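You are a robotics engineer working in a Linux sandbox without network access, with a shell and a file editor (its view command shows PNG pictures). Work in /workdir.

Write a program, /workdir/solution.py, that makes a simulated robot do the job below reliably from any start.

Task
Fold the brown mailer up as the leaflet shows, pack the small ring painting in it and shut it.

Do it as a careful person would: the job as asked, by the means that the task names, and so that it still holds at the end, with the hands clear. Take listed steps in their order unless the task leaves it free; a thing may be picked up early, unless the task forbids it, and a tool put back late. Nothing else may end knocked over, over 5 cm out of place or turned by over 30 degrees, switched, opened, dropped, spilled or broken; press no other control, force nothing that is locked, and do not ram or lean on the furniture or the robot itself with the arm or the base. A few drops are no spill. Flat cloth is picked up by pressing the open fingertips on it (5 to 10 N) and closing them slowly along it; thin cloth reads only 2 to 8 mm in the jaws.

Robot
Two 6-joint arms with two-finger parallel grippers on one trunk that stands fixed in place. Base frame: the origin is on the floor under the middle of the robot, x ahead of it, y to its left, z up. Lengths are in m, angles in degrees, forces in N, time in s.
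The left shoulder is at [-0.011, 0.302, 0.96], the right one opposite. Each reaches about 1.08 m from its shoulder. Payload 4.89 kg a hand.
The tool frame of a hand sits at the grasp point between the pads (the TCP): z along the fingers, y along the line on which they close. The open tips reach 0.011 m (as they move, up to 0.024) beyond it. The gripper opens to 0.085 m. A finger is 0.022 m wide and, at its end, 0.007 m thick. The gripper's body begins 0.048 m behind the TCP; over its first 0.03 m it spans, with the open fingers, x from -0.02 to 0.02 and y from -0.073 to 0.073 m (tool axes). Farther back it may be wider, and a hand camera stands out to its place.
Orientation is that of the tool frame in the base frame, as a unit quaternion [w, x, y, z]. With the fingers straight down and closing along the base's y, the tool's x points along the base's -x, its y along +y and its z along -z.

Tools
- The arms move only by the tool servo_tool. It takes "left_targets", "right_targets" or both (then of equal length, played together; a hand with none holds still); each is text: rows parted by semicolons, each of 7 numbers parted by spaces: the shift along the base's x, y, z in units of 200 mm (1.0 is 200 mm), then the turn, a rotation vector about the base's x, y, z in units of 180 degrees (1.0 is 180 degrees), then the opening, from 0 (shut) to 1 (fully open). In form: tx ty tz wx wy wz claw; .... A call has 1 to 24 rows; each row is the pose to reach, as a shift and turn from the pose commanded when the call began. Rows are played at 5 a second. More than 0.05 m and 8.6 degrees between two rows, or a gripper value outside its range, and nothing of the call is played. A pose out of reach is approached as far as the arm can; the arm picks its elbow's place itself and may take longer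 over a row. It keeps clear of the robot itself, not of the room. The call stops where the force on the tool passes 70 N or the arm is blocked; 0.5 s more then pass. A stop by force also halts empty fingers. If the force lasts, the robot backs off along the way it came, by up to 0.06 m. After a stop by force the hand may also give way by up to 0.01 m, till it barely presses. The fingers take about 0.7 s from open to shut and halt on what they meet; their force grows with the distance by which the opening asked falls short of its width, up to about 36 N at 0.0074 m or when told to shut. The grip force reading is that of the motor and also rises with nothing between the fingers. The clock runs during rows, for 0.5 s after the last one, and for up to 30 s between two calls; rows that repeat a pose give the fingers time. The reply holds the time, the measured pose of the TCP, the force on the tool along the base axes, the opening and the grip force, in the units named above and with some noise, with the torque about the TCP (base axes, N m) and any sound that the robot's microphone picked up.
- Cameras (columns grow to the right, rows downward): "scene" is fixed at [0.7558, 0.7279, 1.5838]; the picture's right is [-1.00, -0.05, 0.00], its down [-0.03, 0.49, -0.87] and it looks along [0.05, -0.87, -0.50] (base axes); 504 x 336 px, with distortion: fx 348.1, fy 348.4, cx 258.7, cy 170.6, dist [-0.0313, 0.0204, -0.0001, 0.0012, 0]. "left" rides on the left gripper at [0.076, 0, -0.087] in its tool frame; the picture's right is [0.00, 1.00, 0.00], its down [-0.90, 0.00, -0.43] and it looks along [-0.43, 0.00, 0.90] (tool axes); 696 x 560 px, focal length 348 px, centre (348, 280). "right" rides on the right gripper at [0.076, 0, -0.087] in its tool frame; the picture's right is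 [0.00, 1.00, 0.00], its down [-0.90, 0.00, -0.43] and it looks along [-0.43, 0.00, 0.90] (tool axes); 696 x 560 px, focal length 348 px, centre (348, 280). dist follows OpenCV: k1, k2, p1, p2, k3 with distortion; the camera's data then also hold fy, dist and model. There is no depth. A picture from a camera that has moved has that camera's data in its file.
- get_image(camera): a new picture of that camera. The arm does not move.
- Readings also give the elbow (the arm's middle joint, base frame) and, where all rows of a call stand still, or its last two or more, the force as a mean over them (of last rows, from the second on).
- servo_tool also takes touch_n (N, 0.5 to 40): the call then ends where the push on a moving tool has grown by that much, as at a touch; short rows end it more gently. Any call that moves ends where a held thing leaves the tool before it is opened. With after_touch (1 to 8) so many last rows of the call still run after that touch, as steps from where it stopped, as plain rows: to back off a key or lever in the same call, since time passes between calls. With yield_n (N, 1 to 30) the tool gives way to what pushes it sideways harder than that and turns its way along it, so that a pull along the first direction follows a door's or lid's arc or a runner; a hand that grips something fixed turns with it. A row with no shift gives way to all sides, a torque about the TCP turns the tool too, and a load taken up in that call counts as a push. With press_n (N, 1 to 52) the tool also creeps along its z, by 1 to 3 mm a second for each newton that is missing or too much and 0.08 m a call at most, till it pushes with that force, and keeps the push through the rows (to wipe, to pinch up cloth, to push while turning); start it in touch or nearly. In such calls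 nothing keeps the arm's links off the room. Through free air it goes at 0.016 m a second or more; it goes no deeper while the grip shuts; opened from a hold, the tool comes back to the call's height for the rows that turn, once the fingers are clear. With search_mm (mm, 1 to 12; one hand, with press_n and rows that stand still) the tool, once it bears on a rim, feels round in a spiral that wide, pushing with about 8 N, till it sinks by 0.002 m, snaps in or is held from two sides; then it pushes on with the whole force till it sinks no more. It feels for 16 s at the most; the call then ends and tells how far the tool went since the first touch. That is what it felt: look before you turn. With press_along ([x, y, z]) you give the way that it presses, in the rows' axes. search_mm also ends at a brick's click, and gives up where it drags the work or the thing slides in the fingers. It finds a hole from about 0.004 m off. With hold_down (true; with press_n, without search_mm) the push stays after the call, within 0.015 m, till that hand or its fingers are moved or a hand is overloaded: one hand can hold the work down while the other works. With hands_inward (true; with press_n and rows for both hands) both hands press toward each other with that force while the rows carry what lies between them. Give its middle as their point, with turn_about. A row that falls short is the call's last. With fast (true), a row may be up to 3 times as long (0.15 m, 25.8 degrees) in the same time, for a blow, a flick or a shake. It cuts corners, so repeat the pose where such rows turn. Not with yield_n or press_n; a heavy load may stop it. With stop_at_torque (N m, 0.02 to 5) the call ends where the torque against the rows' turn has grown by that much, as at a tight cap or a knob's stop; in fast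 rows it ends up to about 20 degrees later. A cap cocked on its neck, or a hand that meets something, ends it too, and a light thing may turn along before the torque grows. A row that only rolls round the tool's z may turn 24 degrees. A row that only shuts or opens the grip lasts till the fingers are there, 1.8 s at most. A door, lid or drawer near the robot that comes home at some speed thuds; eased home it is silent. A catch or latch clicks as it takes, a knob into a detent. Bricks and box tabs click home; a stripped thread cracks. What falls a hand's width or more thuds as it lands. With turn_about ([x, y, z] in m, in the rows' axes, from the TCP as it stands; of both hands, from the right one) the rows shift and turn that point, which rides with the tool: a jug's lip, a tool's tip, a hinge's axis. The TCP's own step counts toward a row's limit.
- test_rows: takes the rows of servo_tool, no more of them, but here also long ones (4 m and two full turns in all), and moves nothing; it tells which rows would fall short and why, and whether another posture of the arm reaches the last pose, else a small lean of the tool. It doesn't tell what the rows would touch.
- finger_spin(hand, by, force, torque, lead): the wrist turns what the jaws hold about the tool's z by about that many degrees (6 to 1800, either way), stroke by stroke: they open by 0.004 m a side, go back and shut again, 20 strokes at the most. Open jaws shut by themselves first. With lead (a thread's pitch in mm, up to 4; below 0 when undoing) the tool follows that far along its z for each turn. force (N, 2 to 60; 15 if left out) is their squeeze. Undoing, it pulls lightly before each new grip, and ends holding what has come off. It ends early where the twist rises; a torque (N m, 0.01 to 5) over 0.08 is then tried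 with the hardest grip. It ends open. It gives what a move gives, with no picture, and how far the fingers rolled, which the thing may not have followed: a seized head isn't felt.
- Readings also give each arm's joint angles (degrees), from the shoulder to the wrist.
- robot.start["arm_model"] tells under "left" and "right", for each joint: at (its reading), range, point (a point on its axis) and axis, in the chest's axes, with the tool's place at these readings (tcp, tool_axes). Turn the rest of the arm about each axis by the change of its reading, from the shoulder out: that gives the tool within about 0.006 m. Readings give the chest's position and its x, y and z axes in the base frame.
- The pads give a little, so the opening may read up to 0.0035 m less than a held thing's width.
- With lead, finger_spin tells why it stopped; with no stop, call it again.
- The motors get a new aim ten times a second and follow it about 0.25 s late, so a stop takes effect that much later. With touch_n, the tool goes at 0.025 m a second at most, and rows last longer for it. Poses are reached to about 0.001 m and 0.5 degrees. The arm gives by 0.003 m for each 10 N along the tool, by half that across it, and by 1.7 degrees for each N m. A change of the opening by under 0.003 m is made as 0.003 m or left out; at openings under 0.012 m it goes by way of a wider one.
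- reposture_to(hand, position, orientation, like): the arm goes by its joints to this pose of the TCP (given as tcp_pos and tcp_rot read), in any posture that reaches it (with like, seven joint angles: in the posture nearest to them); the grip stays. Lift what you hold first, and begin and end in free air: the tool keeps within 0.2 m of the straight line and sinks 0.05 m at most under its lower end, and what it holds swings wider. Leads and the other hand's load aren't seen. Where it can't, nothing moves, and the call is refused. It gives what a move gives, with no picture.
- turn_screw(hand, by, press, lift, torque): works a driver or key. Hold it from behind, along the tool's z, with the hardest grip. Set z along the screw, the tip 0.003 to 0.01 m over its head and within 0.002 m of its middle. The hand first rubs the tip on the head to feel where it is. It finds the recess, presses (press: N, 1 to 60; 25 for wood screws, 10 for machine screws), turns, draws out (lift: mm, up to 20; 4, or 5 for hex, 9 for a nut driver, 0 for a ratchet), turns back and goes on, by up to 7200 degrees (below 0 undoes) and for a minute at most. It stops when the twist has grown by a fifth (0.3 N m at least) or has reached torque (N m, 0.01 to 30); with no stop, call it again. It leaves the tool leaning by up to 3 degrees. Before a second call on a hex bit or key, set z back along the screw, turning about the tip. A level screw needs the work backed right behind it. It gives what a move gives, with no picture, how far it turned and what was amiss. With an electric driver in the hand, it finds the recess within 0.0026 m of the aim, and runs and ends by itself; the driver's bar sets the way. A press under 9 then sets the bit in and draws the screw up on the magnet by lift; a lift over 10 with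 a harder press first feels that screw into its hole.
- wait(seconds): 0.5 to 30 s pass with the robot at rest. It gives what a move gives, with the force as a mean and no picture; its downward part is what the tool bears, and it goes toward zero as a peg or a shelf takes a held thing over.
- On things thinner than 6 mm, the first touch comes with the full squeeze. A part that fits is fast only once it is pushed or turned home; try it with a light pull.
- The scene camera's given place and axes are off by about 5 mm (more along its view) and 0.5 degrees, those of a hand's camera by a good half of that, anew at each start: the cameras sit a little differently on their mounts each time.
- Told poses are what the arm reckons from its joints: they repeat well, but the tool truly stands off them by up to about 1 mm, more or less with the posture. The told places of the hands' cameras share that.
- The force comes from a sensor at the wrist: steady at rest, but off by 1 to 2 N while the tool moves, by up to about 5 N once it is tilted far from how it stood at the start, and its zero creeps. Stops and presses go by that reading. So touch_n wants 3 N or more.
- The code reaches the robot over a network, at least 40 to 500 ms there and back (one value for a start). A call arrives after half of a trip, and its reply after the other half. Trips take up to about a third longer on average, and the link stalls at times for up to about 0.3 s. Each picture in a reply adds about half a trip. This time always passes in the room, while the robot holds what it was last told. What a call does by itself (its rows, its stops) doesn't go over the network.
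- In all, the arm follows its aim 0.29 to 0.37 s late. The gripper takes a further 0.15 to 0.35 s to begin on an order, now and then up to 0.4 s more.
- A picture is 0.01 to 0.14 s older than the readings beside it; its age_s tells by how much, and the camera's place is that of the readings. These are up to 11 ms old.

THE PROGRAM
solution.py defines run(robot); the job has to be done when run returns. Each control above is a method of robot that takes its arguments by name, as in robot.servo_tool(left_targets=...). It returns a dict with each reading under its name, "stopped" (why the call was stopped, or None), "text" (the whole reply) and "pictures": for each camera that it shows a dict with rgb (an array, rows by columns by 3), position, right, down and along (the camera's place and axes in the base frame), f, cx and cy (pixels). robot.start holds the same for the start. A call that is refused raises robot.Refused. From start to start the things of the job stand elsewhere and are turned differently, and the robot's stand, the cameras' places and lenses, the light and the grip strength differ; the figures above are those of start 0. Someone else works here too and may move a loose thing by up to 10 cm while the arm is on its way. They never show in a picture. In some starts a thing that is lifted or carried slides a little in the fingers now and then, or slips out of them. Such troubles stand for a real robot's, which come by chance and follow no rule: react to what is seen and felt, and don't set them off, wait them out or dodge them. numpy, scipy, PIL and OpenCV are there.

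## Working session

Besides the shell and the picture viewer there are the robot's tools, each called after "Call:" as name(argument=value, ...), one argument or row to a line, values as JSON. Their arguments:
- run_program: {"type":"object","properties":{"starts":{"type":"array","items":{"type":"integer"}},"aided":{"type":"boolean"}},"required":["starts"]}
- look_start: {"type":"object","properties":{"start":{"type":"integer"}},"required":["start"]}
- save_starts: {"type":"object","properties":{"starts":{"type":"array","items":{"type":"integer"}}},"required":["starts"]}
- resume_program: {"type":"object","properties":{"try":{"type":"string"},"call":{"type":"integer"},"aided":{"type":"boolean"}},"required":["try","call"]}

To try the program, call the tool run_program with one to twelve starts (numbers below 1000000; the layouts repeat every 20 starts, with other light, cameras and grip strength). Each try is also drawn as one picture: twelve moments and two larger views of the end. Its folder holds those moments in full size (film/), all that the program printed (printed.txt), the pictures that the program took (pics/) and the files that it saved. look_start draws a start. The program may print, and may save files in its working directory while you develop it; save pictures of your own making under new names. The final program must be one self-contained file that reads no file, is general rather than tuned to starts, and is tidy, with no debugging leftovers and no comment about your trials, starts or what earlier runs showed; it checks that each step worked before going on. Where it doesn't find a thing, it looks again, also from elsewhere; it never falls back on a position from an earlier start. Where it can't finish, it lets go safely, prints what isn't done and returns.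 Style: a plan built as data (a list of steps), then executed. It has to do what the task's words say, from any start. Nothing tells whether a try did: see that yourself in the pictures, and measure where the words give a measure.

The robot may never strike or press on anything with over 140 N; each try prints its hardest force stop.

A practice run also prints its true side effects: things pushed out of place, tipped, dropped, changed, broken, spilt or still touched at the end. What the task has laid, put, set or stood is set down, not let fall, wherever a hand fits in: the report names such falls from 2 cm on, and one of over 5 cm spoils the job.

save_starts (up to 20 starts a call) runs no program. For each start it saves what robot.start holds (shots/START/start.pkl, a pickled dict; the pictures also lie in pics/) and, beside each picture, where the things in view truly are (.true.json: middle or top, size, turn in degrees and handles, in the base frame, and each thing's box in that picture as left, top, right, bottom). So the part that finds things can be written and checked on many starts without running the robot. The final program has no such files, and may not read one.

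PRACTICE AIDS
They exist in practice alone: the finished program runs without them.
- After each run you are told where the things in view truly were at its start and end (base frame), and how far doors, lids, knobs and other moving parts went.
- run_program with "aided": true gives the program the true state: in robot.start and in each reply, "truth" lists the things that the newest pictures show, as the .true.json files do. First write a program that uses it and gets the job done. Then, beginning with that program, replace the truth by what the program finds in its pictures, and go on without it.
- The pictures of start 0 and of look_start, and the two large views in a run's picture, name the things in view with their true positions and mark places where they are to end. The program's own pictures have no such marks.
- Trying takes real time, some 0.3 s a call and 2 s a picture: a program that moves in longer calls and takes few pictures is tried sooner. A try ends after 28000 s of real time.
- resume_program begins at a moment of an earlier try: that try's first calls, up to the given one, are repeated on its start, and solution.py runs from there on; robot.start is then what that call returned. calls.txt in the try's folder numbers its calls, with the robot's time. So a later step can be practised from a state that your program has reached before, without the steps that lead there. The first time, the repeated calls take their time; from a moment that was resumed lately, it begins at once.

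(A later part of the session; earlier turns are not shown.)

```bash
cd /workdir && wc -l src/*.py && cat src/10_geo.py src/20_rig.py src/30_model.py
```

```text
   96 src/10_geo.py
  316 src/20_rig.py
   87 src/30_model.py
  347 src/40_sight.py
  170 src/50_poses.py
   74 src/60_job.py
  265 src/70_moving.py
  192 src/80_skills.py
   76 src/90_plan.py
 1623 total
import itertools
from collections import namedtuple

import cv2
import numpy as np
from scipy import ndimage, optimize
from scipy.spatial import distance
from scipy.spatial.transform import Rotation

# ---------------------------------------------------------------- geometry

UP = np.array([0.0, 0.0, 1.0])
MM = 0.001


class Trouble(Exception):
    """A step did not work and cannot be put right."""


def unit(v):
    v = np.asarray(v, float)
    return v / np.linalg.norm(v)


def cosd(angle):
    return np.cos(np.radians(angle))


def sind(angle):
    return np.sin(np.radians(angle))


def wrap(angle):
    return (angle + 180.0) % 360.0 - 180.0


def heading(angle):
    return np.array([cosd(angle), sind(angle), 0.0])


def bearing(v):
    return np.degrees(np.arctan2(v[1], v[0]))


def turning(axis, angle):
    """Rotation matrix for `angle` degrees about the unit vector `axis`."""
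    x, y, z = axis
    k = np.array([[0, -z, y], [z, 0, -x], [-y, x, 0]])
    return np.eye(3) + sind(angle) * k + (1 - cosd(angle)) * k @ k


def cross(a, b):
    return np.array([a[1] * b[2] - a[2] * b[1], a[2] * b[0] - a[0] * b[2], a[0] * b[1] - a[1] * b[0]])


def angle_about(axis, a, b):
    """The turn (degrees) about the unit vector `axis` that takes `a` toward `b`."""
    return np.degrees(np.arctan2(axis @ cross(a, b), a @ b - (a @ axis) * (b @ axis)))


def rotvec(matrix):
    return Rotation.from_matrix(matrix).as_rotvec()


def from_rotvec(vector):
    return Rotation.from_rotvec(vector).as_matrix()


def tool_axes(fingers, camera_side):
    """Tool orientation from the way the fingers point and the side the camera is on."""
    z = unit(fingers)
    x = unit(camera_side - z * (camera_side @ z))
    return np.column_stack([x, cross(z, x), z])


class Frame:
    """A level frame on the counter; local coordinates are in mm."""

    def __init__(self, origin, yaw):
        self.origin = np.array(origin, float)
        self.yaw = yaw
        self.axes = turning(UP, yaw)
        self.u, self.v = self.axes[:, 0], self.axes[:, 1]

    def at(self, u, v, z=0.0):
        return self.to_base([u, v, z])

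    def to_base(self, points):
        return self.origin + MM * np.asarray(points, float) @ self.axes.T

    def to_local(self, points):
        return (np.asarray(points, float) - self.origin) @ self.axes / MM

    def shifted(self, u, v, turn=0.0):
        return Frame(self.at(u, v), self.yaw + turn)


# ---------------------------------------------------------------- the robot

FULL_OPEN = 85.0        # mm
PAD_HALF_WIDTH = 11.0   # mm
TIP_THICKNESS = 7.0     # mm
CAMERA_PLACE = np.array([0.076, 0.0, -0.087])
CAMERA_TILT = 25.4      # degrees between a hand camera's view and its fingers
ROW_SHIFT = 0.045       # m
ROW_TURN = 7.9          # degrees
ROWS_PER_CALL = 22
ARM_GAP = 35.0          # mm that the robot keeps between its arms
STAND_CORNER = (96.0, -153.0)   # mm ahead of and above an arm's foot: what the robot keeps free round its stand
AMPLE_ROOM = 9.0        # room is counted in degrees to a joint's limit, or in half the mm to a thing

# Balls that cover an arm: (count, radius) for each link from the foot out, and (x, y, z, radius)
# in the tool's axes for the gripper behind its fingers. Radii and places are in mm.
LINK_BALLS = [(2, 75), (1, 108), (6, 60), (2, 65), (7, 48), (2, 50), (2, 50), (3, 42)]
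UPPER_ARM, FOREARM = 3, 11     # the first ball of each
GRIPPER_BALLS = np.array([(0, 45, -60, 22), (0, -45, -60, 22), (0, 0, -68, 22), (48, 0, -98, 18), (78, 0, -96, 20)])
BODY_RADII = np.r_[[radius for count, radius in LINK_BALLS for _ in range(count)], GRIPPER_BALLS[:, 3]]


def tip_reach(opening):
    """How far (mm) the fingertips stand beyond the TCP at this opening (mm)."""
    return np.sqrt(57.5 ** 2 - (opening / 2 - 5.7) ** 2) - 33.0


def tip_pose(point, axes, opening=0.0):
    """The pose (TCP in m, tool axes, opening in mm) that puts the middle of the fingertips on `point`."""
    return point - MM * tip_reach(opening) * axes[:, 2], axes, opening


def finger_balls(opening):
    half, tip = opening / 2, tip_reach(opening)
    return np.array([(0, side * y, z, radius) for side in (1, -1)
                     for y, z, radius in ((half + 4, tip - 9, 12), (half + 12, tip - 34, 20))])


def moved(pose, shift):
    return pose[0] + shift, pose[1], pose[2]


def opened(pose, opening):
    return pose[0], pose[1], opening


def backed(pose, way):
    """The pose drawn back along the fingers by `way` mm."""
    return moved(pose, -MM * way * pose[1][:, 2])


def densify(start, poses, shift=ROW_SHIFT, turn=ROW_TURN):
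    """Rows that lead from `start` through `poses` in steps no longer than given."""
    rows = []
    for pose in poses:
        step, spin = pose[0] - start[0], rotvec(pose[1] @ start[1].T)
        count = int(max(1, np.ceil(np.linalg.norm(step) / shift - 1e-6),
                        np.ceil(np.degrees(np.linalg.norm(spin)) / turn - 1e-6)))
        for part in np.arange(1, count + 1) / count:
            rows.append((start[0] + part * step, from_rotvec(part * spin) @ start[1], pose[2]))
        start = pose
    return rows


class Arm:
    """Kinematics of one arm, used to choose between ways of doing a move."""

    def __init__(self, model, chest):
        self.used = [i for i, axis in enumerate(model["axis"]) if np.any(axis)]
        self.zero = np.array(model["at"])[self.used]
        self.range = np.array(model["range"])[self.used]
        self.points = np.array(model["point"])[self.used] + chest
        self.axes = np.array([unit(model["axis"][i]) for i in self.used])
        self.tcp = np.array(model["tcp"]) + chest
        self.tool = np.array(model["tool_axes"]).T
        self.base = self.points[0]

    def forward(self, joints):
        """TCP, tool axes, and the point and axis of every joint."""
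        turn, shift, points, axes = np.eye(3), np.zeros(3), [], []
        for point, axis, angle in zip(self.points, self.axes, joints - self.zero):
            points.append(turn @ point + shift)
            axes.append(turn @ axis)
            turn = turn @ turning(axis, angle)
            shift = points[-1] - turn @ point
        return turn @ self.tcp + shift, turn @ self.tool, np.array(points), np.array(axes)

    def solve(self, pose):
        """The joint angles that give the pose in the arm's present posture, or None if it is too far."""
        p, a = self.points, self.axes
        centre = p[4] + a[4] * ((p[5] - p[4]) @ a[4])
        spin = pose[1] @ self.tool.T
        wrist = pose[0] + spin @ (centre - self.tcp) - p[0]
        offset = (centre - p[0]) @ a[1] / np.hypot(wrist[0], wrist[1])
        if abs(offset) >= 1:
            return None
        across = np.sign(cross(centre - p[0], a[1])[2]) * np.degrees(np.arccos(offset))
        pan = angle_about(a[0], a[1], heading(bearing(wrist) + across))
        undo = turning(a[0], -pan)
        wrist, spin = undo @ wrist + p[0], undo @ spin
        pitch = angle_about(a[1], cross(a[1], a[5]), cross(a[1], spin @ a[5]))
        pitched = turning(a[1], pitch)
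        yaw = angle_about(a[4], a[5], pitched.T @ spin @ a[5])
        roll = angle_about(a[5], a[4], (pitched @ turning(a[4], yaw)).T @ spin @ a[4])
        upper, fore, span = (v - a[1] * (v @ a[1]) for v in
                             (p[2] - p[1], p[3] - p[2], wrist - pitched @ (centre - p[3]) - p[1]))
        bend = (span @ span - upper @ upper - fore @ fore) / (2 * np.sqrt((upper @ upper) * (fore @ fore)))
        if abs(bend) >= 1:
            return None
        bent = angle_about(a[1], upper, fore)
        elbow = np.sign(bent) * np.degrees(np.arccos(bend)) - bent
        lift = angle_about(a[1], upper + turning(a[1], elbow) @ fore, span)
        change = [pan, lift, elbow * (a[2] @ a[1]), (pitch - lift - elbow) * (a[3] @ a[1]), yaw, roll]
        middle = self.range.mean(axis=1)
        return middle + wrap(self.zero + change - middle)

    def slack(self, joints):
        """Degrees left to the nearest joint limit or to the wrist's singularity."""
        wrist = min(abs(joints[4]), 180 - abs(joints[4])) - 10
        return min((joints - self.range[:, 0]).min(), (self.range[:, 1] - joints).min(), wrist)

    def body(self, joints):
        """Centres of the balls that cover the arm and its gripper; their radii are BODY_RADII."""
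        tcp, tool, p, axes = self.forward(joints)
        elbow = p[2] + axes[2] * ((p[1] - p[2]) @ axes[2])
        chain = np.array([p[0] - 0.15 * UP, p[0], p[1], elbow, p[2], p[3], p[4], p[5], tcp - 0.1 * tool[:, 2]])
        links = [chain[i] + np.outer(np.arange(1, count + 1) / count, chain[i + 1] - chain[i])
                 for i, (count, _) in enumerate(LINK_BALLS)]
        return np.vstack(links + [tcp + MM * GRIPPER_BALLS[:, :3] @ tool.T])

    def gap_to_stand(self, centres, radii):
        ahead, above = np.maximum((centres - self.base)[:, ::2] / MM - STAND_CORNER, 0).T
        return (np.hypot(ahead, above) - radii).min()


class Room:
    """What the arms keep clear of. The edge's frame has u along the counter's edge and v into it."""

    def __init__(self):
        self.edge = None
        self.things = {}    # name -> points that cover it

    def gap_to_counter(self, centres, radii):
        local = self.edge.to_local(centres)
        return (np.hypot(np.minimum(local[:, 1], 0), np.maximum(local[:, 2], 0)) - radii).min()

    def gap_to_things(self, centres, radii):
        return min([(distance.cdist(centres, points).min(axis=1) / MM - radii).min()
                    for points in self.things.values()], default=np.inf)


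class Hand:
    """One arm with its gripper and camera."""

    def __init__(self, robot, name, room):
        self.robot, self.name, self.room, self.other = robot, name, room, None
        self.arm = Arm(robot.start["arm_model"][name], np.array(robot.start["chest position"]))
        self.reply = robot.start
        self.pose = self.home = self.measured(min(FULL_OPEN, self.width))
        self.busy = False               # at work, so that it cannot make way for the other hand
        self.load = np.empty((0, 4))    # balls that cover what is carried, as GRIPPER_BALLS
        self.sounds = ""
        self.mount, self.brown = np.zeros(6), None  # the camera's error, and the tint of card in it

    def read(self, key):
        return self.reply[f"{self.name}_{key}"]

    def measured(self, opening):
        w, x, y, z = self.read("tcp_rot")
        return np.array(self.read("tcp_pos")), Rotation.from_quat([x, y, z, w]).as_matrix(), opening

    @property
    def width(self):
        return self.read("gripper_width") / MM

    @property
    def tip(self):
        place, axes, _ = self.measured(0)
        return place + MM * tip_reach(self.width) * axes[:, 2]

    @property
    def joints(self):
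        return np.array(self.read("joint angles"))[self.arm.used]

    @property
    def force(self):
        return np.array(self.reply.get(f"{self.name}_mean force", self.read("ft_force")))

    def play(self, rows, **options):
        """Play rows, in as many calls as they need; tell why they stopped early, if they did."""
        while rows:
            chunk, rows = rows[:ROWS_PER_CALL], rows[ROWS_PER_CALL:]
            text = ";".join(
                " ".join(f"{x:.5f}" for x in (*(p - self.pose[0]) / 0.2,
                                              *rotvec(axes @ self.pose[1].T) / np.pi, opening / FULL_OPEN))
                for p, axes, opening in chunk)
            self.reply = self.robot.servo_tool(**{f"{self.name}_targets": text}, **options)
            self.sounds += f" {self.reply.get('heard', '')}"
            why = self.reply["stopped"]
            self.pose = self.measured(chunk[-1][2]) if why or "press_n" in options else chunk[-1]
            if any("out of reach" in key for key in self.reply):
                self.pose = self.measured(chunk[-1][2])
                if np.linalg.norm(self.pose[0] - chunk[-1][0]) > 0.012:
                    return "out of reach"
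                rows = densify(self.pose, rows[:1]) + rows[1:]
            if why and "left the tool" in why and not len(self.load):
                # Card that pried the fingers apart has sprung free: nothing was lost.
                row = int(why.split("row")[1].split()[0])
                rows = densify(self.pose, chunk[row - 1:row]) + chunk[row:] + rows
            elif why:
                return why
        return None

    def move(self, *poses, shift=ROW_SHIFT, settle=0):
        """Go through the poses on straight lines; the move has to run to its end."""
        rows = densify(self.pose, poses, shift)
        why = self.play(rows + rows[-1:] * settle)
        if why:
            raise Trouble(f"the {self.name} hand was stopped ({why})")

    def touch(self, pose, force):
        """Move toward the pose until the tool meets something; tell whether it did."""
        return self.play(densify(self.pose, [pose]), touch_n=force) is not None

    def approach(self, pose):
        """Go to the pose, giving up at the first touch."""
        if self.touch(pose, 9):
            raise Trouble(f"the {self.name} hand met something on its way")

    def dwell(self):
        """Stay as long as a crease needs to take its set."""
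        self.move(self.pose, settle=18)

    def grip(self, opening):
        """Open or shut the fingers where they are."""
        self.play([opened(self.pose, opening)] * 3)

    def press(self, force, *poses, hold=False):
        """Push down with this force, where the hand is or along the poses."""
        rows = densify(self.pose, poses, shift=0.009) or [self.pose] * 6
        self.play(rows, press_n=force, press_along=[0, 0, -1], hold_down=hold)

    def rise(self, height):
        """Go straight up by `height` mm from a press, and take the aim from where the tool then is."""
        self.move(moved(self.pose, UP * height * MM), settle=1)
        self.pose = self.measured(self.pose[2])

    def room_at(self, poses, beside=None, in_air=False):
        """The least room that the poses leave, with the other arm at the joint angles `beside`, if given.

        In the air the fingers and their load count too, and so do the things on the counter.
        """
        room, last = np.inf, None
        other = None if beside is None else self.other.arm.body(beside)
        for pose in poses:
            joints = self.arm.solve(pose)
            if joints is None or (last is not None and np.abs(joints - last).max() > 150):
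                return -np.inf
            centres, radii, last = self.arm.body(joints), BODY_RADII, joints
            gap = np.inf
            if other is not None:
                gap = (distance.cdist(centres, other) / MM - radii[:, None] - radii).min() - ARM_GAP
            if in_air:
                balls = np.vstack([finger_balls(pose[2]), self.load])
                centres = np.vstack([centres, pose[0] + MM * balls[:, :3] @ pose[1].T])
                radii = np.r_[radii, balls[:, 3]]
                gap = min(gap, self.room.gap_to_things(centres[FOREARM:], radii[FOREARM:]))
            gap = min(gap, self.room.gap_to_counter(centres[UPPER_ARM:], radii[UPPER_ARM:]),
                      self.arm.gap_to_stand(centres[FOREARM:], radii[FOREARM:]))
            room = min(room, self.arm.slack(joints), gap / 2)
        return room

    def swing(self, start, goal):
        """Rows along the straight line to `goal`, the wrist turning the way its joints allow."""
        first, last = self.arm.solve(start), self.arm.solve(goal)
        if first is None or last is None:
            return densify(start, [goal])
        count = int(np.abs(last - first).max() // 30) + 1
        return densify(start, [(start[0] + part * (goal[0] - start[0]),
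                                self.arm.forward(first + part * (last - first))[1], goal[2])
                               for part in np.arange(1, count) / count] + [goal])

    def route(self, goal):
        """The shortest rows to `goal` through free air that leave ample room, or None if there are none."""
        def room(rows):
            return self.room_at(rows, self.other.joints, in_air=True)

        if self.room_at([goal], self.other.joints) < 0:
            return None
        ends = min(AMPLE_ROOM, room([self.pose]), room([goal])) - 1
        detours = [MM * (up * UP - out * self.room.edge.v) for out, up in
                   ((0, 0), (0, 70), (0, 150), (0, 240), (110, 0), (110, 130), (220, 60), (220, 240))]
        best, most = None, min(0, ends)
        for first, last in sorted(itertools.product(detours, detours), key=lambda pair: np.abs(pair).sum()):
            start, end = moved(self.pose, first), moved(goal, last)
            rows = densify(self.pose, [start] * int(first.any())) + self.swing(start, end)
            rows += densify(end, [goal] * int(last.any()))
            left = room(densify(self.pose, rows, shift=0.025))
            if left > most:
                best, most = rows, left
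            if most >= ends and best:
                break
        return best

    def travel(self, goal, *then, settle=0):
        """Go to `goal` through free air, and on through the poses `then`. An idle arm makes way if need be."""
        rows = self.route(goal)
        for hand in [self] if self.other.busy else [self.other, self]:
            if rows is None:
                hand.move(*hand.route(opened(hand.home, hand.pose[2])) or [])
                rows = self.route(goal)
        if rows is None:
            raise Trouble(f"the {self.name} arm finds no way to where it is needed")
        self.busy = True
        self.move(*rows, *then, settle=settle)

# ---------------------------------------------------------------- the mailer

# The flat blank in mm: u runs along the base, v toward the lid. Side +1 lies at +u, side -1 at -u.
CARD = 3.0
BASE_U, BASE_V, WALL = 93.2, 61.5, 53.0
LID_U, LID_HINGE_V, FLAP_HINGE_V = 82.0, 114.5, 234.0
BLANK_MIDDLE = np.array([0.0, 58.0, 0.0])


def mirrored(half):
    return half + [(-u, v) for u, v in reversed(half)]


def make_panels():
    """name -> (parent, point on the hinge, hinge axis, outline); a positive angle folds inward."""
    notch = [(10.5 * cosd(a), -114.5 + 10.5 * sind(a)) for a in (0, 30, 60, 85)]
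    flap_corner = [(56 + 22 * cosd(a), 259.3 + 22 * sind(a)) for a in (0, 22, 45, 68, 90)]
    panels = {
        "base": (None, None, None, mirrored([(BASE_U, -BASE_V), (BASE_U, BASE_V)])),
        "front": ("base", (0, -BASE_V), (-1, 0), mirrored(notch[::-1] + [(90, -114.5), (90, -BASE_V)])),
        "back": ("base", (0, BASE_V), (1, 0), mirrored([(90, BASE_V), (90, LID_HINGE_V)])),
        "lid": ("back", (0, LID_HINGE_V), (1, 0), mirrored([(LID_U, LID_HINGE_V), (LID_U, FLAP_HINGE_V)])),
        "flap": ("lid", (0, FLAP_HINGE_V), (1, 0), mirrored([(78, FLAP_HINGE_V)] + flap_corner)),
    }
    ear = [(90, 64.3), (144, 64.3), (147.8, 68.5), (147.8, 96.8), (123.5, 110.3), (90, 112.4)]
    sides = {
        "front ear": ("front", 90, [(u, -v) for u, v in reversed(ear)]),
        "back ear": ("back", 90, ear),
        "outer": ("base", BASE_U, [(BASE_U, -63.3), (146.2, -63.3), (146.2, 63.3), (BASE_U, 63.3)]),
        "top": ("outer", 146.2, [(146.2, -59), (153.1, -58.7), (153.1, 58.7), (146.2, 59)]),
        "inner": ("top", 153.1, [(153.1, -58.7), (205, -55.8), (205, 55.8), (153.1, 58.7)]),
        "wing": ("lid", LID_U, [(LID_U, 117.5), (90, 119), (101, 127.5), (112, 141), (126.7, 167.5),
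                                (126.7, 212), (LID_U, 228)]),
    }
    for side in (1, -1):
        for name, (parent, hinge_u, outline) in sides.items():
            parent = (parent, side) if parent in sides else parent
            panels[name, side] = (parent, (side * hinge_u, 0), (0, -side),
                                  [(side * u, v) for u, v in outline][::side])
    return panels


PANELS = make_panels()


def fold(angles):
    """name -> (rotation, shift) that takes flat coordinates (z from the underside) to folded ones."""
    placed = {"base": (np.eye(3), np.zeros(3))}
    for name, (parent, point, axis, _) in PANELS.items():
        if parent is not None:
            turn, shift = placed[parent]
            pivot, own = np.array([*point, CARD / 2]), turning([*axis, 0], angles.get(name, 0.0))
            placed[name] = turn @ own, turn @ (pivot - own @ pivot) + shift
    return placed



def cover(outline, step):
    """Points inside and round a polygon, about `step` apart."""
    corners = np.array(outline, np.float32)
    grid = itertools.product(*[np.arange(low + step / 2, high, step)
                               for low, high in zip(corners.min(axis=0), corners.max(axis=0))])
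    inside = [p for p in grid if cv2.pointPolygonTest(corners, (float(p[0]), float(p[1])), False) > 0]
    return np.vstack([np.reshape(inside, (-1, 2)), along_outline(outline, step)[0]])


def along_outline(outline, step):
    """Points round a polygon, about `step` apart, and the way the outline runs at each."""
    points, ways = [], []
    for a, b in zip(np.array(outline), np.roll(outline, -1, axis=0)):
        count = int(np.ceil(np.linalg.norm(b - a) / step))
        points += [a + (b - a) * (i + 0.5) / count for i in range(count)]
        ways += [unit(b - a)] * count
    return np.array(points), np.array(ways)


def at_height(points, height):
    return np.c_[points, np.full(len(points), height)]


CARD_COVER = {name: at_height(cover(panel[3], 16), CARD / 2) for name, panel in PANELS.items()}


def card_points(folds):
    """Points that cover the mailer, in its own frame."""
    return np.vstack([CARD_COVER[name] @ turn.T + shift for name, (turn, shift) in fold(folds).items()])
```

```bash
cd /workdir && cat src/40_sight.py src/50_poses.py
```

```text
# ---------------------------------------------------------------- sight

PAINTING_LENGTH, PAINTING_HEIGHT, PAINTING_THICKNESS = 127.0, 89.0, 17.0
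HOLDER_SEAT = 11.5      # mm from the counter to the lower edge of the painting in its holder


class View:
    """One picture of a hand's camera. `hand.mount` corrects the camera's told place (mm) and axes (degrees)."""

    def __init__(self, picture, hand):
        self.told_place = np.array(picture["position"])
        self.told_axes = np.column_stack([picture["right"], picture["down"], picture["along"]])
        self.focal, self.centre, self.hand = picture["f"], np.array([picture["cx"], picture["cy"]]) - 0.5, hand
        rgb = cv2.GaussianBlur(picture["rgb"].astype(np.float32), (0, 0), 0.7) + 3
        self.tint = cv2.GaussianBlur(np.log(rgb[..., 0] / rgb[..., 2]), (0, 0), 0.7)
        self.light = rgb.mean(axis=2)
        self.seen = self.beside_robot(hand)
        self.light /= np.percentile(self.light[self.seen], 93)

    def camera(self):
        mount = self.hand.mount
        return (self.told_place + MM * self.told_axes @ mount[:3],
                self.told_axes @ from_rotvec(np.radians(mount[3:])))

    def project(self, points):
        place, axes = self.camera()
        local = (points - place) @ axes
        return self.centre + self.focal * local[:, :2] / np.maximum(local[:, 2:], 0.01)

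    def on_level(self, pixels, height):
        """Where the rays through these pixels meet a level plane; rays that miss it end far away."""
        place, axes = self.camera()
        rays = at_height((pixels - self.centre) / self.focal, 1.0) @ axes.T
        return place + rays * (height - place[2]) / np.minimum(rays[:, 2:], -0.05)

    def beside_robot(self, hand):
        """The part of the picture that neither the hand's own fingers nor the other arm hide."""
        hidden = np.zeros(self.light.shape, np.uint8)
        place, axes, _ = hand.measured(0)
        half, tip = hand.width / 2, tip_reach(hand.width)
        blocks = [((-19, 19), (-24, 24), (-65, -53))]
        for side in (1, -1):
            blocks += [((-11, 11), side * np.array([half, half + 8]), (tip - 20, tip)),
                       ((-11, 11), side * np.array([half, half + 13]), (tip - 46, tip - 20)),
                       ((-16, 16), side * np.array([0.8 * half, half + 30]), (-65, tip - 46)),
                       ((-19, 19), side * np.array([0.55 * half, half + 30]), (-65, tip - 58))]
        for block in blocks:
            corners = self.project(place + MM * np.array(list(itertools.product(*block))) @ axes.T)
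            cv2.fillConvexPoly(hidden, cv2.convexHull(corners.astype(np.int32)), 1)
        other = hand.other
        place, axes, _ = other.measured(0)
        fingers = finger_balls(other.width)
        centres = np.vstack([other.arm.body(other.joints), place + MM * fingers[:, :3] @ axes.T])
        depths = (centres - self.told_place) @ self.told_axes[:, 2] / MM
        for pixel, depth, radius in zip(self.project(centres), depths, np.r_[BODY_RADII, fingers[:, 3]]):
            if depth > 1.5 * radius:
                cv2.circle(hidden, tuple(int(x) for x in pixel), int(1.2 * self.focal * radius / depth), 1, -1)
        return cv2.dilate(hidden, np.ones((17, 17), np.uint8)) == 0

    def over_counter(self, edge):
        rows, columns = np.indices(self.light.shape)
        ground = self.on_level(np.c_[columns.ravel(), rows.ravel()], edge.origin[2])
        return (edge.to_local(ground)[:, 1] > 2).reshape(self.light.shape)


def sample(image, pixels):
    """The image's values at these pixels; zero outside it."""
    pixels = np.asarray(pixels)
    return ndimage.map_coordinates(image, [pixels[..., 1], pixels[..., 0]], output=np.float32, order=1)


def soft(value, threshold, width):
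    """-1 well below the threshold, 1 well above it."""
    return np.clip((value - threshold) / width, -1, 1)


def card_tint(view):
    """How brown the card is in this camera: the browner of the two kinds of bright pixels."""
    tints = view.tint[view.seen & (view.light > 0.45)]
    split = np.percentile(tints, [50, 99]).mean()
    for _ in range(10):
        brown = np.median(tints[tints > split])
        split = (brown + np.median(tints[tints <= split])) / 2
    return brown


def card_evidence(view, edge):
    """1 where the picture shows card, -1 where it shows something else, 0 where it shows nothing."""
    brown = soft(view.tint, view.hand.brown - 0.19, 0.07)
    lit = np.minimum(brown, soft(view.light, 0.36, 0.06))
    return view.seen * (lit if edge is None else np.where(view.over_counter(edge), brown, lit))


def painting_evidence(view, edge):
    """The same for the painting, the darkest thing on the counter. Its wooden holder hides part of it."""
    dark = -soft(view.light, 0.37, 0.05)
    return view.seen * np.where(view.over_counter(edge), dark, np.minimum(dark, 0)) * (view.tint < view.hand.brown - 0.1)


def counter_evidence(view):
    """The same for the counter's pale top."""
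    return view.seen * np.minimum(-soft(view.tint, view.hand.brown - 0.19, 0.07), soft(view.light, 0.62, 0.06))


def find_edges(view, evidence, pixels, normals, reach):
    """How far along each outward normal the thing's edge lies; NaN where the picture shows none."""
    steps = np.arange(-reach - 4, reach + 4.1, 0.5)
    lines = pixels[:, None] + steps[:, None] * normals[:, None]
    drop = np.r_[np.ones(8), 0, -np.ones(8)] / 8
    score = ndimage.correlate1d(sample(evidence, lines), drop)[:, 8:-8] - 0.2 * np.abs(steps[8:-8]) / reach
    best = score.argmax(axis=1)
    slope = np.abs(np.gradient(sample(view.light, lines), axis=1))
    near = best[:, None] + np.arange(3, 14)
    weights = np.take_along_axis(slope, near, axis=1) ** 3 + 1e-12
    return np.where(score.max(axis=1) > 1.15, (weights * steps[near]).sum(axis=1) / weights.sum(axis=1), np.nan)


class Shape:
    """A thing made of flat parts. A state (mm, degrees) holds x, y, z, yaw and the angles that `arrange` uses."""

    def __init__(self, outlines, thickness, arrange):
        self.arrange, self.faces, self.rims = arrange, {}, {}
        for name, outline in outlines.items():
            below, above = at_height(outline, 0.0), at_height(outline, thickness)
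            walls = [np.array([below[i - 1], below[i], above[i], above[i - 1]]) for i in range(len(outline))]
            self.faces[name] = [below, above] + (walls if thickness > CARD else [])
            points, ways = zip(*[along_outline(face, 5) for face in self.faces[name]])
            self.rims[name] = np.vstack(points), np.vstack(ways)

    def placed(self, state):
        frame = frame_of(state)
        return {name: (MM * frame.axes @ turn, frame.to_base(shift))
                for name, (turn, shift) in self.arrange(state).items()}

    def rim(self, state):
        """Points along all edges of the shape, and for each a point a little farther along its edge."""
        parts = [(*self.rims[name], turn, shift) for name, (turn, shift) in self.placed(state).items()]
        return (np.vstack([points @ turn.T + shift for points, _, turn, shift in parts]),
                np.vstack([(points + ways) @ turn.T + shift for points, ways, turn, shift in parts]))

    def mask(self, view, state, scale=1.0):
        faces = [face @ turn.T + shift for name, (turn, shift) in self.placed(state).items()
                 for face in self.faces[name]]
        pixels = np.clip((view.project(np.vstack(faces)) + 0.5) * scale - 0.5, -2e4, 2e4)
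        mask = np.zeros([int(size * scale) for size in view.light.shape], np.uint8)
        for polygon in np.split((16 * pixels).astype(np.int32), np.cumsum([len(face) for face in faces])[:-1]):
            cv2.fillPoly(mask, [polygon], 1, shift=4)
        return mask

    def silhouette(self, view, state):
        """Which points of the rim bound the shape in the picture, their pixels and their outward normals."""
        pixels, ahead = (view.project(points) for points in self.rim(state))
        ways = ahead - pixels
        lengths = np.linalg.norm(ways, axis=1, keepdims=True)
        normals = ways[:, ::-1] * [1, -1] / np.maximum(lengths, 1e-9)
        mask = self.mask(view, state, 3)
        free = [np.max([sample(mask, 3 * (pixels + side * way * normals) + 1) for way in (0.9, 3, 6)], axis=0) < 0.5
                for side in (1, -1)]
        normals *= np.where(free[0], 1, -1)[:, None]
        shown = sample(view.seen.astype(np.uint8), pixels + 4 * normals) > 0.9
        chosen = np.flatnonzero((free[0] != free[1]) & shown & (lengths[:, 0] > 0.25))
        return chosen, pixels[chosen], normals[chosen]

    def match(self, view, evidence, guesses, keys):
        """The state, near the best of the guesses, that covers most of the evidence."""
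        half, quarter = (cv2.resize(evidence.astype(np.float32), None, fx=scale, fy=scale,
                                    interpolation=cv2.INTER_AREA) for scale in (0.5, 0.25))

        def score(state):
            return float((half * self.mask(view, state, 0.5)).sum())

        def slide(state):
            covered = cv2.matchTemplate(np.pad(quarter, 30), self.mask(view, state, 0.25).astype(np.float32),
                                        cv2.TM_CCORR)
            middle = self.rim(state)[0].mean(axis=0)
            pixel = view.project(middle[None]) + 4 * (np.array(cv2.minMaxLoc(covered)[3]) - 30)
            shift = (view.on_level(pixel, middle[2])[0] - middle) / MM
            return {**state, "x": state["x"] + shift[0], "y": state["y"] + shift[1]}

        def climb(state):
            best = score(state)
            for step in (16, 8, 4):
                gained = True
                while gained:
                    gained = False
                    for key, way in itertools.product(keys, (step, -step)):
                        trial = {**state, key: state[key] + (way / 2 if key == "yaw" else way)}
                        value = score(trial)
                        if value > best:
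                            state, best, gained = trial, value, True
            return state

        return max(map(climb, sorted(map(slide, guesses), key=score)[-4:]), key=score)

    def fit(self, shown, state, spreads, mount=None, reaches=(10, 5, 3, 3)):
        """Move the state's values named in `spreads` till the silhouette lies on the edges in the pictures.

        `shown` holds pairs of a view and its evidence. A camera's `mount`, if given, is corrected too.
        Returns the state and the share of the silhouette that lies on an edge.
        """
        keys = list(spreads)
        start = np.r_[[state[key] for key in keys], [] if mount is None else np.zeros(6)]
        spread = np.r_[list(spreads.values()), [] if mount is None else [3, 3, 3, 0.3, 0.3, 0.3]]

        def at(values):
            if mount is not None:
                mount[:] = values[len(keys):]
            return {**state, **dict(zip(keys, values))}

        def misses(values):
            points = self.rim(at(values))[0]
            return np.concatenate([((view.project(points[chosen]) - goals) * normals).sum(axis=1)
                                   for view, chosen, goals, normals in found])

        values = start if mount is None else np.r_[start[:len(keys)], mount]
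        for reach in reaches:
            found, count = [], 0
            for view, evidence in shown:
                chosen, pixels, normals = self.silhouette(view, at(values))
                offsets = find_edges(view, evidence, pixels, normals, reach)
                good, count = np.isfinite(offsets), count + len(chosen)
                found.append((view, chosen[good], (pixels + offsets[:, None] * normals)[good], normals[good]))
            miss = misses(values)
            slopes = np.array([(misses(values + 0.1 * nudge) - miss) / 0.1 for nudge in np.eye(len(values))]).T
            change = np.zeros(len(values))
            for _ in range(8):
                weighted = slopes.T / (1 + ((miss + slopes @ change) / (0.25 * reach)) ** 2)
                change = -np.linalg.solve(weighted @ slopes + np.diag(spread ** -2.0),
                                          weighted @ miss + (values - start) / spread ** 2)
            values = values + change
        share = (np.abs(misses(values)) < 1.5).sum() / max(count, 40 * len(shown))
        return at(values), share


def frame_of(state):
    return Frame(MM * np.array([state["x"], state["y"], state["z"]]), state["yaw"])


def state_of(frame, angles):
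    return {**dict(zip("xyz", frame.origin / MM)), "yaw": frame.yaw, **angles}


def lean_painting(state):
    """The painting stands on the frame's u axis, `lean` degrees from lying flat toward +v."""
    turn = turning([1, 0, 0], state["lean"])
    return {"painting": (turn, turn @ [0, 0, -PAINTING_THICKNESS / 2])}


MAILER = Shape({name: panel[3] for name, panel in PANELS.items()}, CARD, fold)
PAINTING = Shape({"painting": mirrored([(PAINTING_LENGTH / 2, 0), (PAINTING_LENGTH / 2, PAINTING_HEIGHT)])},
                 PAINTING_THICKNESS, lean_painting)


def blobs(evidence, opening=5):
    """The pixels of each connected patch of evidence, the largest first."""
    patches = cv2.morphologyEx((evidence > 0).astype(np.uint8), cv2.MORPH_OPEN, np.ones((opening, opening)))
    count, labels, stats, _ = cv2.connectedComponentsWithStats(patches)
    return [np.argwhere(labels == label)[:, ::-1]
            for label in sorted(range(1, count), key=lambda label: -stats[label, cv2.CC_STAT_AREA])[:4]]


def guesses_on(view, pixels, state, middle, yaws):
    """States at these yaws that put the shape's point `middle` (in its own frame) on the middle of a patch."""
    spot = np.median(view.on_level(pixels, MM * (state["z"] + middle[2])), axis=0) / MM
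    return [{**state, "yaw": yaw, **dict(zip("xy", spot - turning(UP, yaw) @ middle))} for yaw in yaws]


def find_blank(view):
    """The flat blank on a counter of unknown height, and the share of its outline that fits."""
    evidence = card_evidence(view, None)
    guesses = [guess for pixels in blobs(evidence)[:1] for drop in range(250, 650, 50)
               for guess in guesses_on(view, pixels, {"z": view.told_place[2] / MM - drop},
                                       BLANK_MIDDLE, range(0, 360, 15))]
    if not guesses:
        return None, 0.0
    state = MAILER.match(view, evidence, guesses, ("x", "y", "z", "yaw"))
    return MAILER.fit([(view, evidence)], state, dict(x=50, y=50, z=50, yaw=20), reaches=(14, 10, 5, 3, 3))


def find_painting(views, edge):
    """The painting standing in its holder, and the share of its outline that fits."""
    shown = [(view, painting_evidence(view, edge)) for view in views]
    standing = {"z": edge.origin[2] / MM + HOLDER_SEAT, "lean": 90.0}
    found = [(None, 0.0)]
    for view, evidence in shown:
        for pixels in blobs(evidence * view.over_counter(edge)):
            if 300 < len(pixels) < 60000:
                guesses = guesses_on(view, pixels, standing, UP * PAINTING_HEIGHT / 2, range(0, 180, 15))
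                state = PAINTING.match(view, evidence, guesses, ("x", "y", "yaw"))
                found.append(PAINTING.fit(shown, state, dict(x=20, y=20, yaw=15)))
    return max(found, key=lambda pair: pair[1])


def find_counter_edge(views, height, foot, rough=None):
    """The frame of the counter's front edge (near a `rough` one), its origin across from `foot`; or None."""
    points = []
    for view in views:
        evidence = counter_evidence(view)
        rise = np.dstack(np.gradient(cv2.GaussianBlur(evidence.astype(np.float32), (0, 0), 3))[::-1])
        top = (evidence > 0).astype(np.uint8)
        pixels = np.argwhere(top > cv2.erode(top, np.ones((3, 3))))[::2, ::-1]
        normals = -rise[pixels[:, 1], pixels[:, 0]]
        normals /= np.linalg.norm(normals, axis=1, keepdims=True) + 1e-9
        beyond = sample(view.light, pixels + 22 * normals)
        offsets = find_edges(view, evidence, pixels, normals, 2)
        good = np.isfinite(offsets) & (beyond > 0) & (beyond < 0.4)
        points += list(view.on_level((pixels + offsets[:, None] * normals)[good], height))
    points = np.array([(p - foot)[:2] / MM for p in points if rough is None or abs(rough.to_local(p)[1]) < 50])
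    if len(points) < 60:
        return None
    votes = [(np.histogram(points @ heading(way)[:2], bins=np.arange(0, 1500, 8))[0], way) for way in range(360)]
    counts, way = max(votes, key=lambda vote: vote[0].max())
    inward, depth = heading(way)[:2], 8 * counts.argmax() + 4
    for band in (10, 5, 3, 2):
        near = points[np.abs(points @ inward - depth) < band]
        if len(near) < 40:
            return None
        normal = np.linalg.svd(near - near.mean(axis=0), full_matrices=False)[2][1]
        inward = normal * np.sign(normal @ inward)
        depth = near.mean(axis=0) @ inward
    return Frame([*(foot[:2] + MM * depth * inward), height], bearing(inward) - 90)


class Ground:
    """A map of the counter's top that tells where other things lie."""

    CELL = 10.0     # mm
    CORNER = np.array([-700.0, 0.0])

    def __init__(self, edge, views, blank):
        """A shadow or a tall thing hides a cell in some views only, so the views vote."""
        self.edge = edge
        cells = np.moveaxis(np.indices((190, 55)), 0, -1) * self.CELL + self.CORNER
        places = edge.to_base(at_height(cells.reshape(-1, 2), 0.0))
        votes = np.zeros(len(places))
        for view in views:
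            free = 1 - cv2.dilate(MAILER.mask(view, blank), np.ones((15, 15), np.uint8))
            votes += sample(cv2.blur(counter_evidence(view), (7, 7)) * free, view.project(places))
        taken = (votes.reshape(cells.shape[:2]) < -0.1) & (cells[..., 1] > 15)
        self.gaps = self.CELL * (ndimage.distance_transform_edt(~ndimage.binary_opening(taken, np.ones((3, 3)))) - 0.5)

    def gap(self, points):
        """The least distance (mm) from these points, seen from above, to anything else on the counter."""
        cells = (self.edge.to_local(points)[:, :2] - self.CORNER) / self.CELL
        return ndimage.map_coordinates(self.gaps, cells.T, order=1, mode="nearest").min()


# ---------------------------------------------------------------- poses of the hands

ENDS = {"front": -1, "back": 1}
WALL_OVERFOLD, EAR_OVERFOLD, WING_OVERFOLD = 147.0, 145.0, 148.0    # card springs back by about 60 degrees
PAINTING_LEAN = (-41.0, 72.0)   # v of its lower edge, and its angle, when it leans on the front wall


def dipping(way, pitch):
    """The unit vector that points `pitch` degrees below the level direction `way`."""
    return way * cosd(pitch) - UP * sind(pitch)


def vantage(target, azimuth, slant, span):
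    """The camera `span` mm from the target, which it sees above the open fingers."""
    inward = -heading(azimuth)
    axes = tool_axes(dipping(inward, 108 - slant), -inward)
    return target - MM * span * dipping(inward, 90 - slant) - axes @ CAMERA_PLACE, axes, FULL_OPEN


def pinch(box, panel, folds, spot, way, camera, lift=0.0):
    """The pads on both faces of a panel. The tips' `spot` and the fingers' `way` are given on the flat blank."""
    turn, shift = fold(folds)[panel]
    axes = box.axes @ turn @ tool_axes(heading(way), camera * heading(way + 90))
    return tip_pose(box.to_base(turn @ [*spot, CARD / 2] + shift + lift * UP), axes)


def ear_pinch(box, wall, angle):
    """The ear on side +1 is the handle by which a wall is folded."""
    end = ENDS[wall]
    return pinch(box, wall, {wall: angle}, (116, 85 * end), 180 + 30 * end, end, lift=1.0)


def floor_hold(box, side, height):
    """The shut fingers over the box's floor, leaning away from `side`, where the other hand works."""
    return tip_pose(box.at(-38 * side, -10, height), tool_axes(dipping(side * box.u, 70), -side * box.u))


def sweep(hinge, radius, angle, pitch, gap):
    """Where the shut fingertips, dipping by `pitch`, push an upright tab that has turned in by `angle`."""
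    along, normal = np.array([cosd(angle), -sind(angle)]), np.array([sind(angle), cosd(angle)])
    stand_off = CARD / 2 + gap + PAD_HALF_WIDTH * abs(normal[1]) + TIP_THICKNESS * sind(pitch) * normal[0]
    return hinge + radius * along + stand_off * normal


def ear_push(box, side, end, angle, gap=0.0):
    u, v = sweep((90, BASE_V + 1), 42, angle, 42, gap)
    return tip_pose(box.at(side * u, end * v, 13), tool_axes(dipping(-side * box.u, 42), -box.v))


def ear_draw(box, side):
    """Each finger comes down on one ear of this side; as the fingers close, they pull both walls upright."""
    return [tip_pose(box.at(side * u, 0, height), tool_axes(-UP, side * box.u), opening) for u, height, opening in
            ((98, 100, 85), (98, 66, 85), (97, 55, 85), (96, 51, 76), (95, 49, 66), (94, 47, 58))]


def ear_clamp(box, side):
    """The tips of both ears of this side between the pads; held so, the ears keep both walls as they stand."""
    return tip_pose(box.at(side * 90, 8, 12), tool_axes(dipping(box.v, 58), box.v))


def side_pose(box, side, u, height, pitch, opening=0.0):
    """At a side wall, with the pad's end of the lower, or outer, finger at `u` and `height`."""
    inward = -side * box.u
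    middle = box.at(side * u, -8, height) + MM * opening / 2 * dipping(inward, pitch - 90)
    return tip_pose(middle, tool_axes(dipping(inward, pitch), -box.v), opening)


def side_raise(box, side):
    """From under the side panel: raise the outer wall, then open the fingers against it.

    The fingers slide toward the crease all the while, so that they do not lift the box.
    """
    poses = [side_pose(box, side, u, -20, 0) for u in (230, 193)]
    for angle in range(0, 91, 9):
        radius, under = 100 - 0.55 * angle, CARD / 2 + TIP_THICKNESS * cosd(angle)
        poses.append(side_pose(box, side, BASE_U + radius * cosd(angle) + under * sind(angle),
                               CARD / 2 + radius * sind(angle) - under * cosd(angle), 0))
    return poses + [side_pose(box, side, 95, 52 - opening / 5, -6, opening) for opening in range(12, 67, 9)]


def side_roll(box, side, pitches):
    """The lower finger holds the outer wall; as the hand tips, the upper one rolls the inner wall over it."""
    return [side_pose(box, side, 95, 38, pitch, np.interp(pitch, (0, 90), (66, 45))) for pitch in pitches]


def side_squeeze(box, side):
    """Shut the fingers on the double wall while they sink along it."""
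    stages = ((37, 15), (30, 11), (24, 9), (19, 9), (14, 9.5), (9, 10), (5, 10))
    return [side_pose(box, side, 95, height, 90, opening) for opening, height in stages for _ in range(2)]


def painting_grip(middle, along, up, tilt, opening=0.0):
    """The pads on the painting's faces near its top; the hand leans by `tilt` toward the end that `along` points to."""
    axes = tool_axes(-up * cosd(tilt) - along * sind(tilt), up * sind(tilt) - along * cosd(tilt))
    return opened(tip_pose(middle + MM * (min(38, tilt) * along + 27 * up), axes, PAINTING_THICKNESS), opening)


def leaning_grip(box, side, v, angle, lift, tilt, opening=0.0):
    """That grip when the painting's lower edge is `lift` mm over the floor at `v` and it leans to the front."""
    up, face = dipping(-box.v, -angle), dipping(box.v, angle - 90)
    middle = box.at(0, v, CARD + lift) + MM * (PAINTING_HEIGHT * up + PAINTING_THICKNESS * face) / 2
    return painting_grip(middle, side * box.u, up, tilt, opening)


def painting_descent(box, side):
    """The painting's upper edge rests on one pad and slides down it while the hand comes upright."""
    poses = []
    for v, angle, pitch, opening, overlap in ((44, 45, 48, 21, 17), (46, 40, 57, 29, 14), (48, 34, 67, 37, 11),
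                                              (50, 28, 76, 45, 9), (52, 22, 83, 52, 7), (53, 17, 87, 57, 5),
                                              (58, 12, 90, 62, 2)):
        edge = box.at(0, v, CARD) + MM * PAINTING_HEIGHT * dipping(-box.v, -angle)
        fingers, across = dipping(box.v, pitch), dipping(box.v, pitch - 90)
        poses.append(tip_pose(edge + MM * (overlap * fingers + opening / 2 * across),
                              tool_axes(fingers, -side * box.u), opening))
    return poses


UPRIGHT = {"front": 90.0, "back": 90.0}
WING_STYLES = {1: (25, 45), -1: (10, 15)}   # side -> the holding hand's lean and the pushing hand's dip


def lid_hold(box, side):
    """The upright lid held from above, leaning away from the wing on `side`."""
    return pinch(box, "lid", UPRIGHT, (-15 * side, 223), -90 + side * WING_STYLES[side][0], -side)


def wing_push(box, side, angle, gap=0.0):
    pitch = WING_STYLES[side][1]
    u, v = sweep((LID_U, BASE_V), 31, angle, pitch, gap)
    return tip_pose(box.at(side * u, v, 120), tool_axes(dipping(-side * box.u, pitch), -box.v))


def tray_hold(box):
    return pinch(box, "front", UPRIGHT, (-42, -93), 60, 1)


def flap_pinch(box, lid, flap):
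    return pinch(box, "flap", {**UPRIGHT, "lid": lid, "flap": flap}, (0, FLAP_HINGE_V + 10), -90, 1)


def roof_points(box, lid, flap):
    """Where the rear fingertip meets the lid, and the front one the flap, from outside."""
    placed = fold({**UPRIGHT, "lid": lid, "flap": flap})
    return [box.to_base(placed[name][0] @ [0, FLAP_HINGE_V + way, 0] + placed[name][1])
            for name, way in (("lid", -46), ("flap", 28))]


def roof_pose(box, lid, flap):
    """The open fingers astride the flap's crease: their opening sets the flap's angle, their place the lid's."""
    rear, front = roof_points(box, lid, flap)
    return tip_pose((rear + front) / 2, tool_axes(cross(box.u, front - rear), box.u),
                    np.linalg.norm(rear - front) / MM)


def one_finger(box, point, finger, pitch, opening):
    """The rear (-1) or front (+1) fingertip on `point`, the hand dipping toward the front."""
    return tip_pose(point - finger * MM * opening / 2 * dipping(-box.v, pitch - 90),
                    tool_axes(dipping(-box.v, pitch), box.u), opening)


def lid_tuck(box):
    """Catch the flap, bend it under the lid and bring the lid down till the flap is behind the front wall."""
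    caught = [one_finger(box, roof_points(box, lid, flap)[1] + MM * gap * dipping(box.v, -55), 1, pitch, 70)
              for lid, flap, pitch, gap in ((0, 55, 66, 25), (0, 55, 66, 2), (14, 62, 62, 0))]
    bent = [roof_pose(box, *angles) for angles in
            ((22, 75), (24, 90), (25, 105), (26, 122), (45, 122), (65, 122), (77, 120))]
    freed = [one_finger(box, roof_points(box, 77, 90)[0], -1, *stage) for stage in ((98, 54), (90, 70))]
    return caught + bent + freed
```

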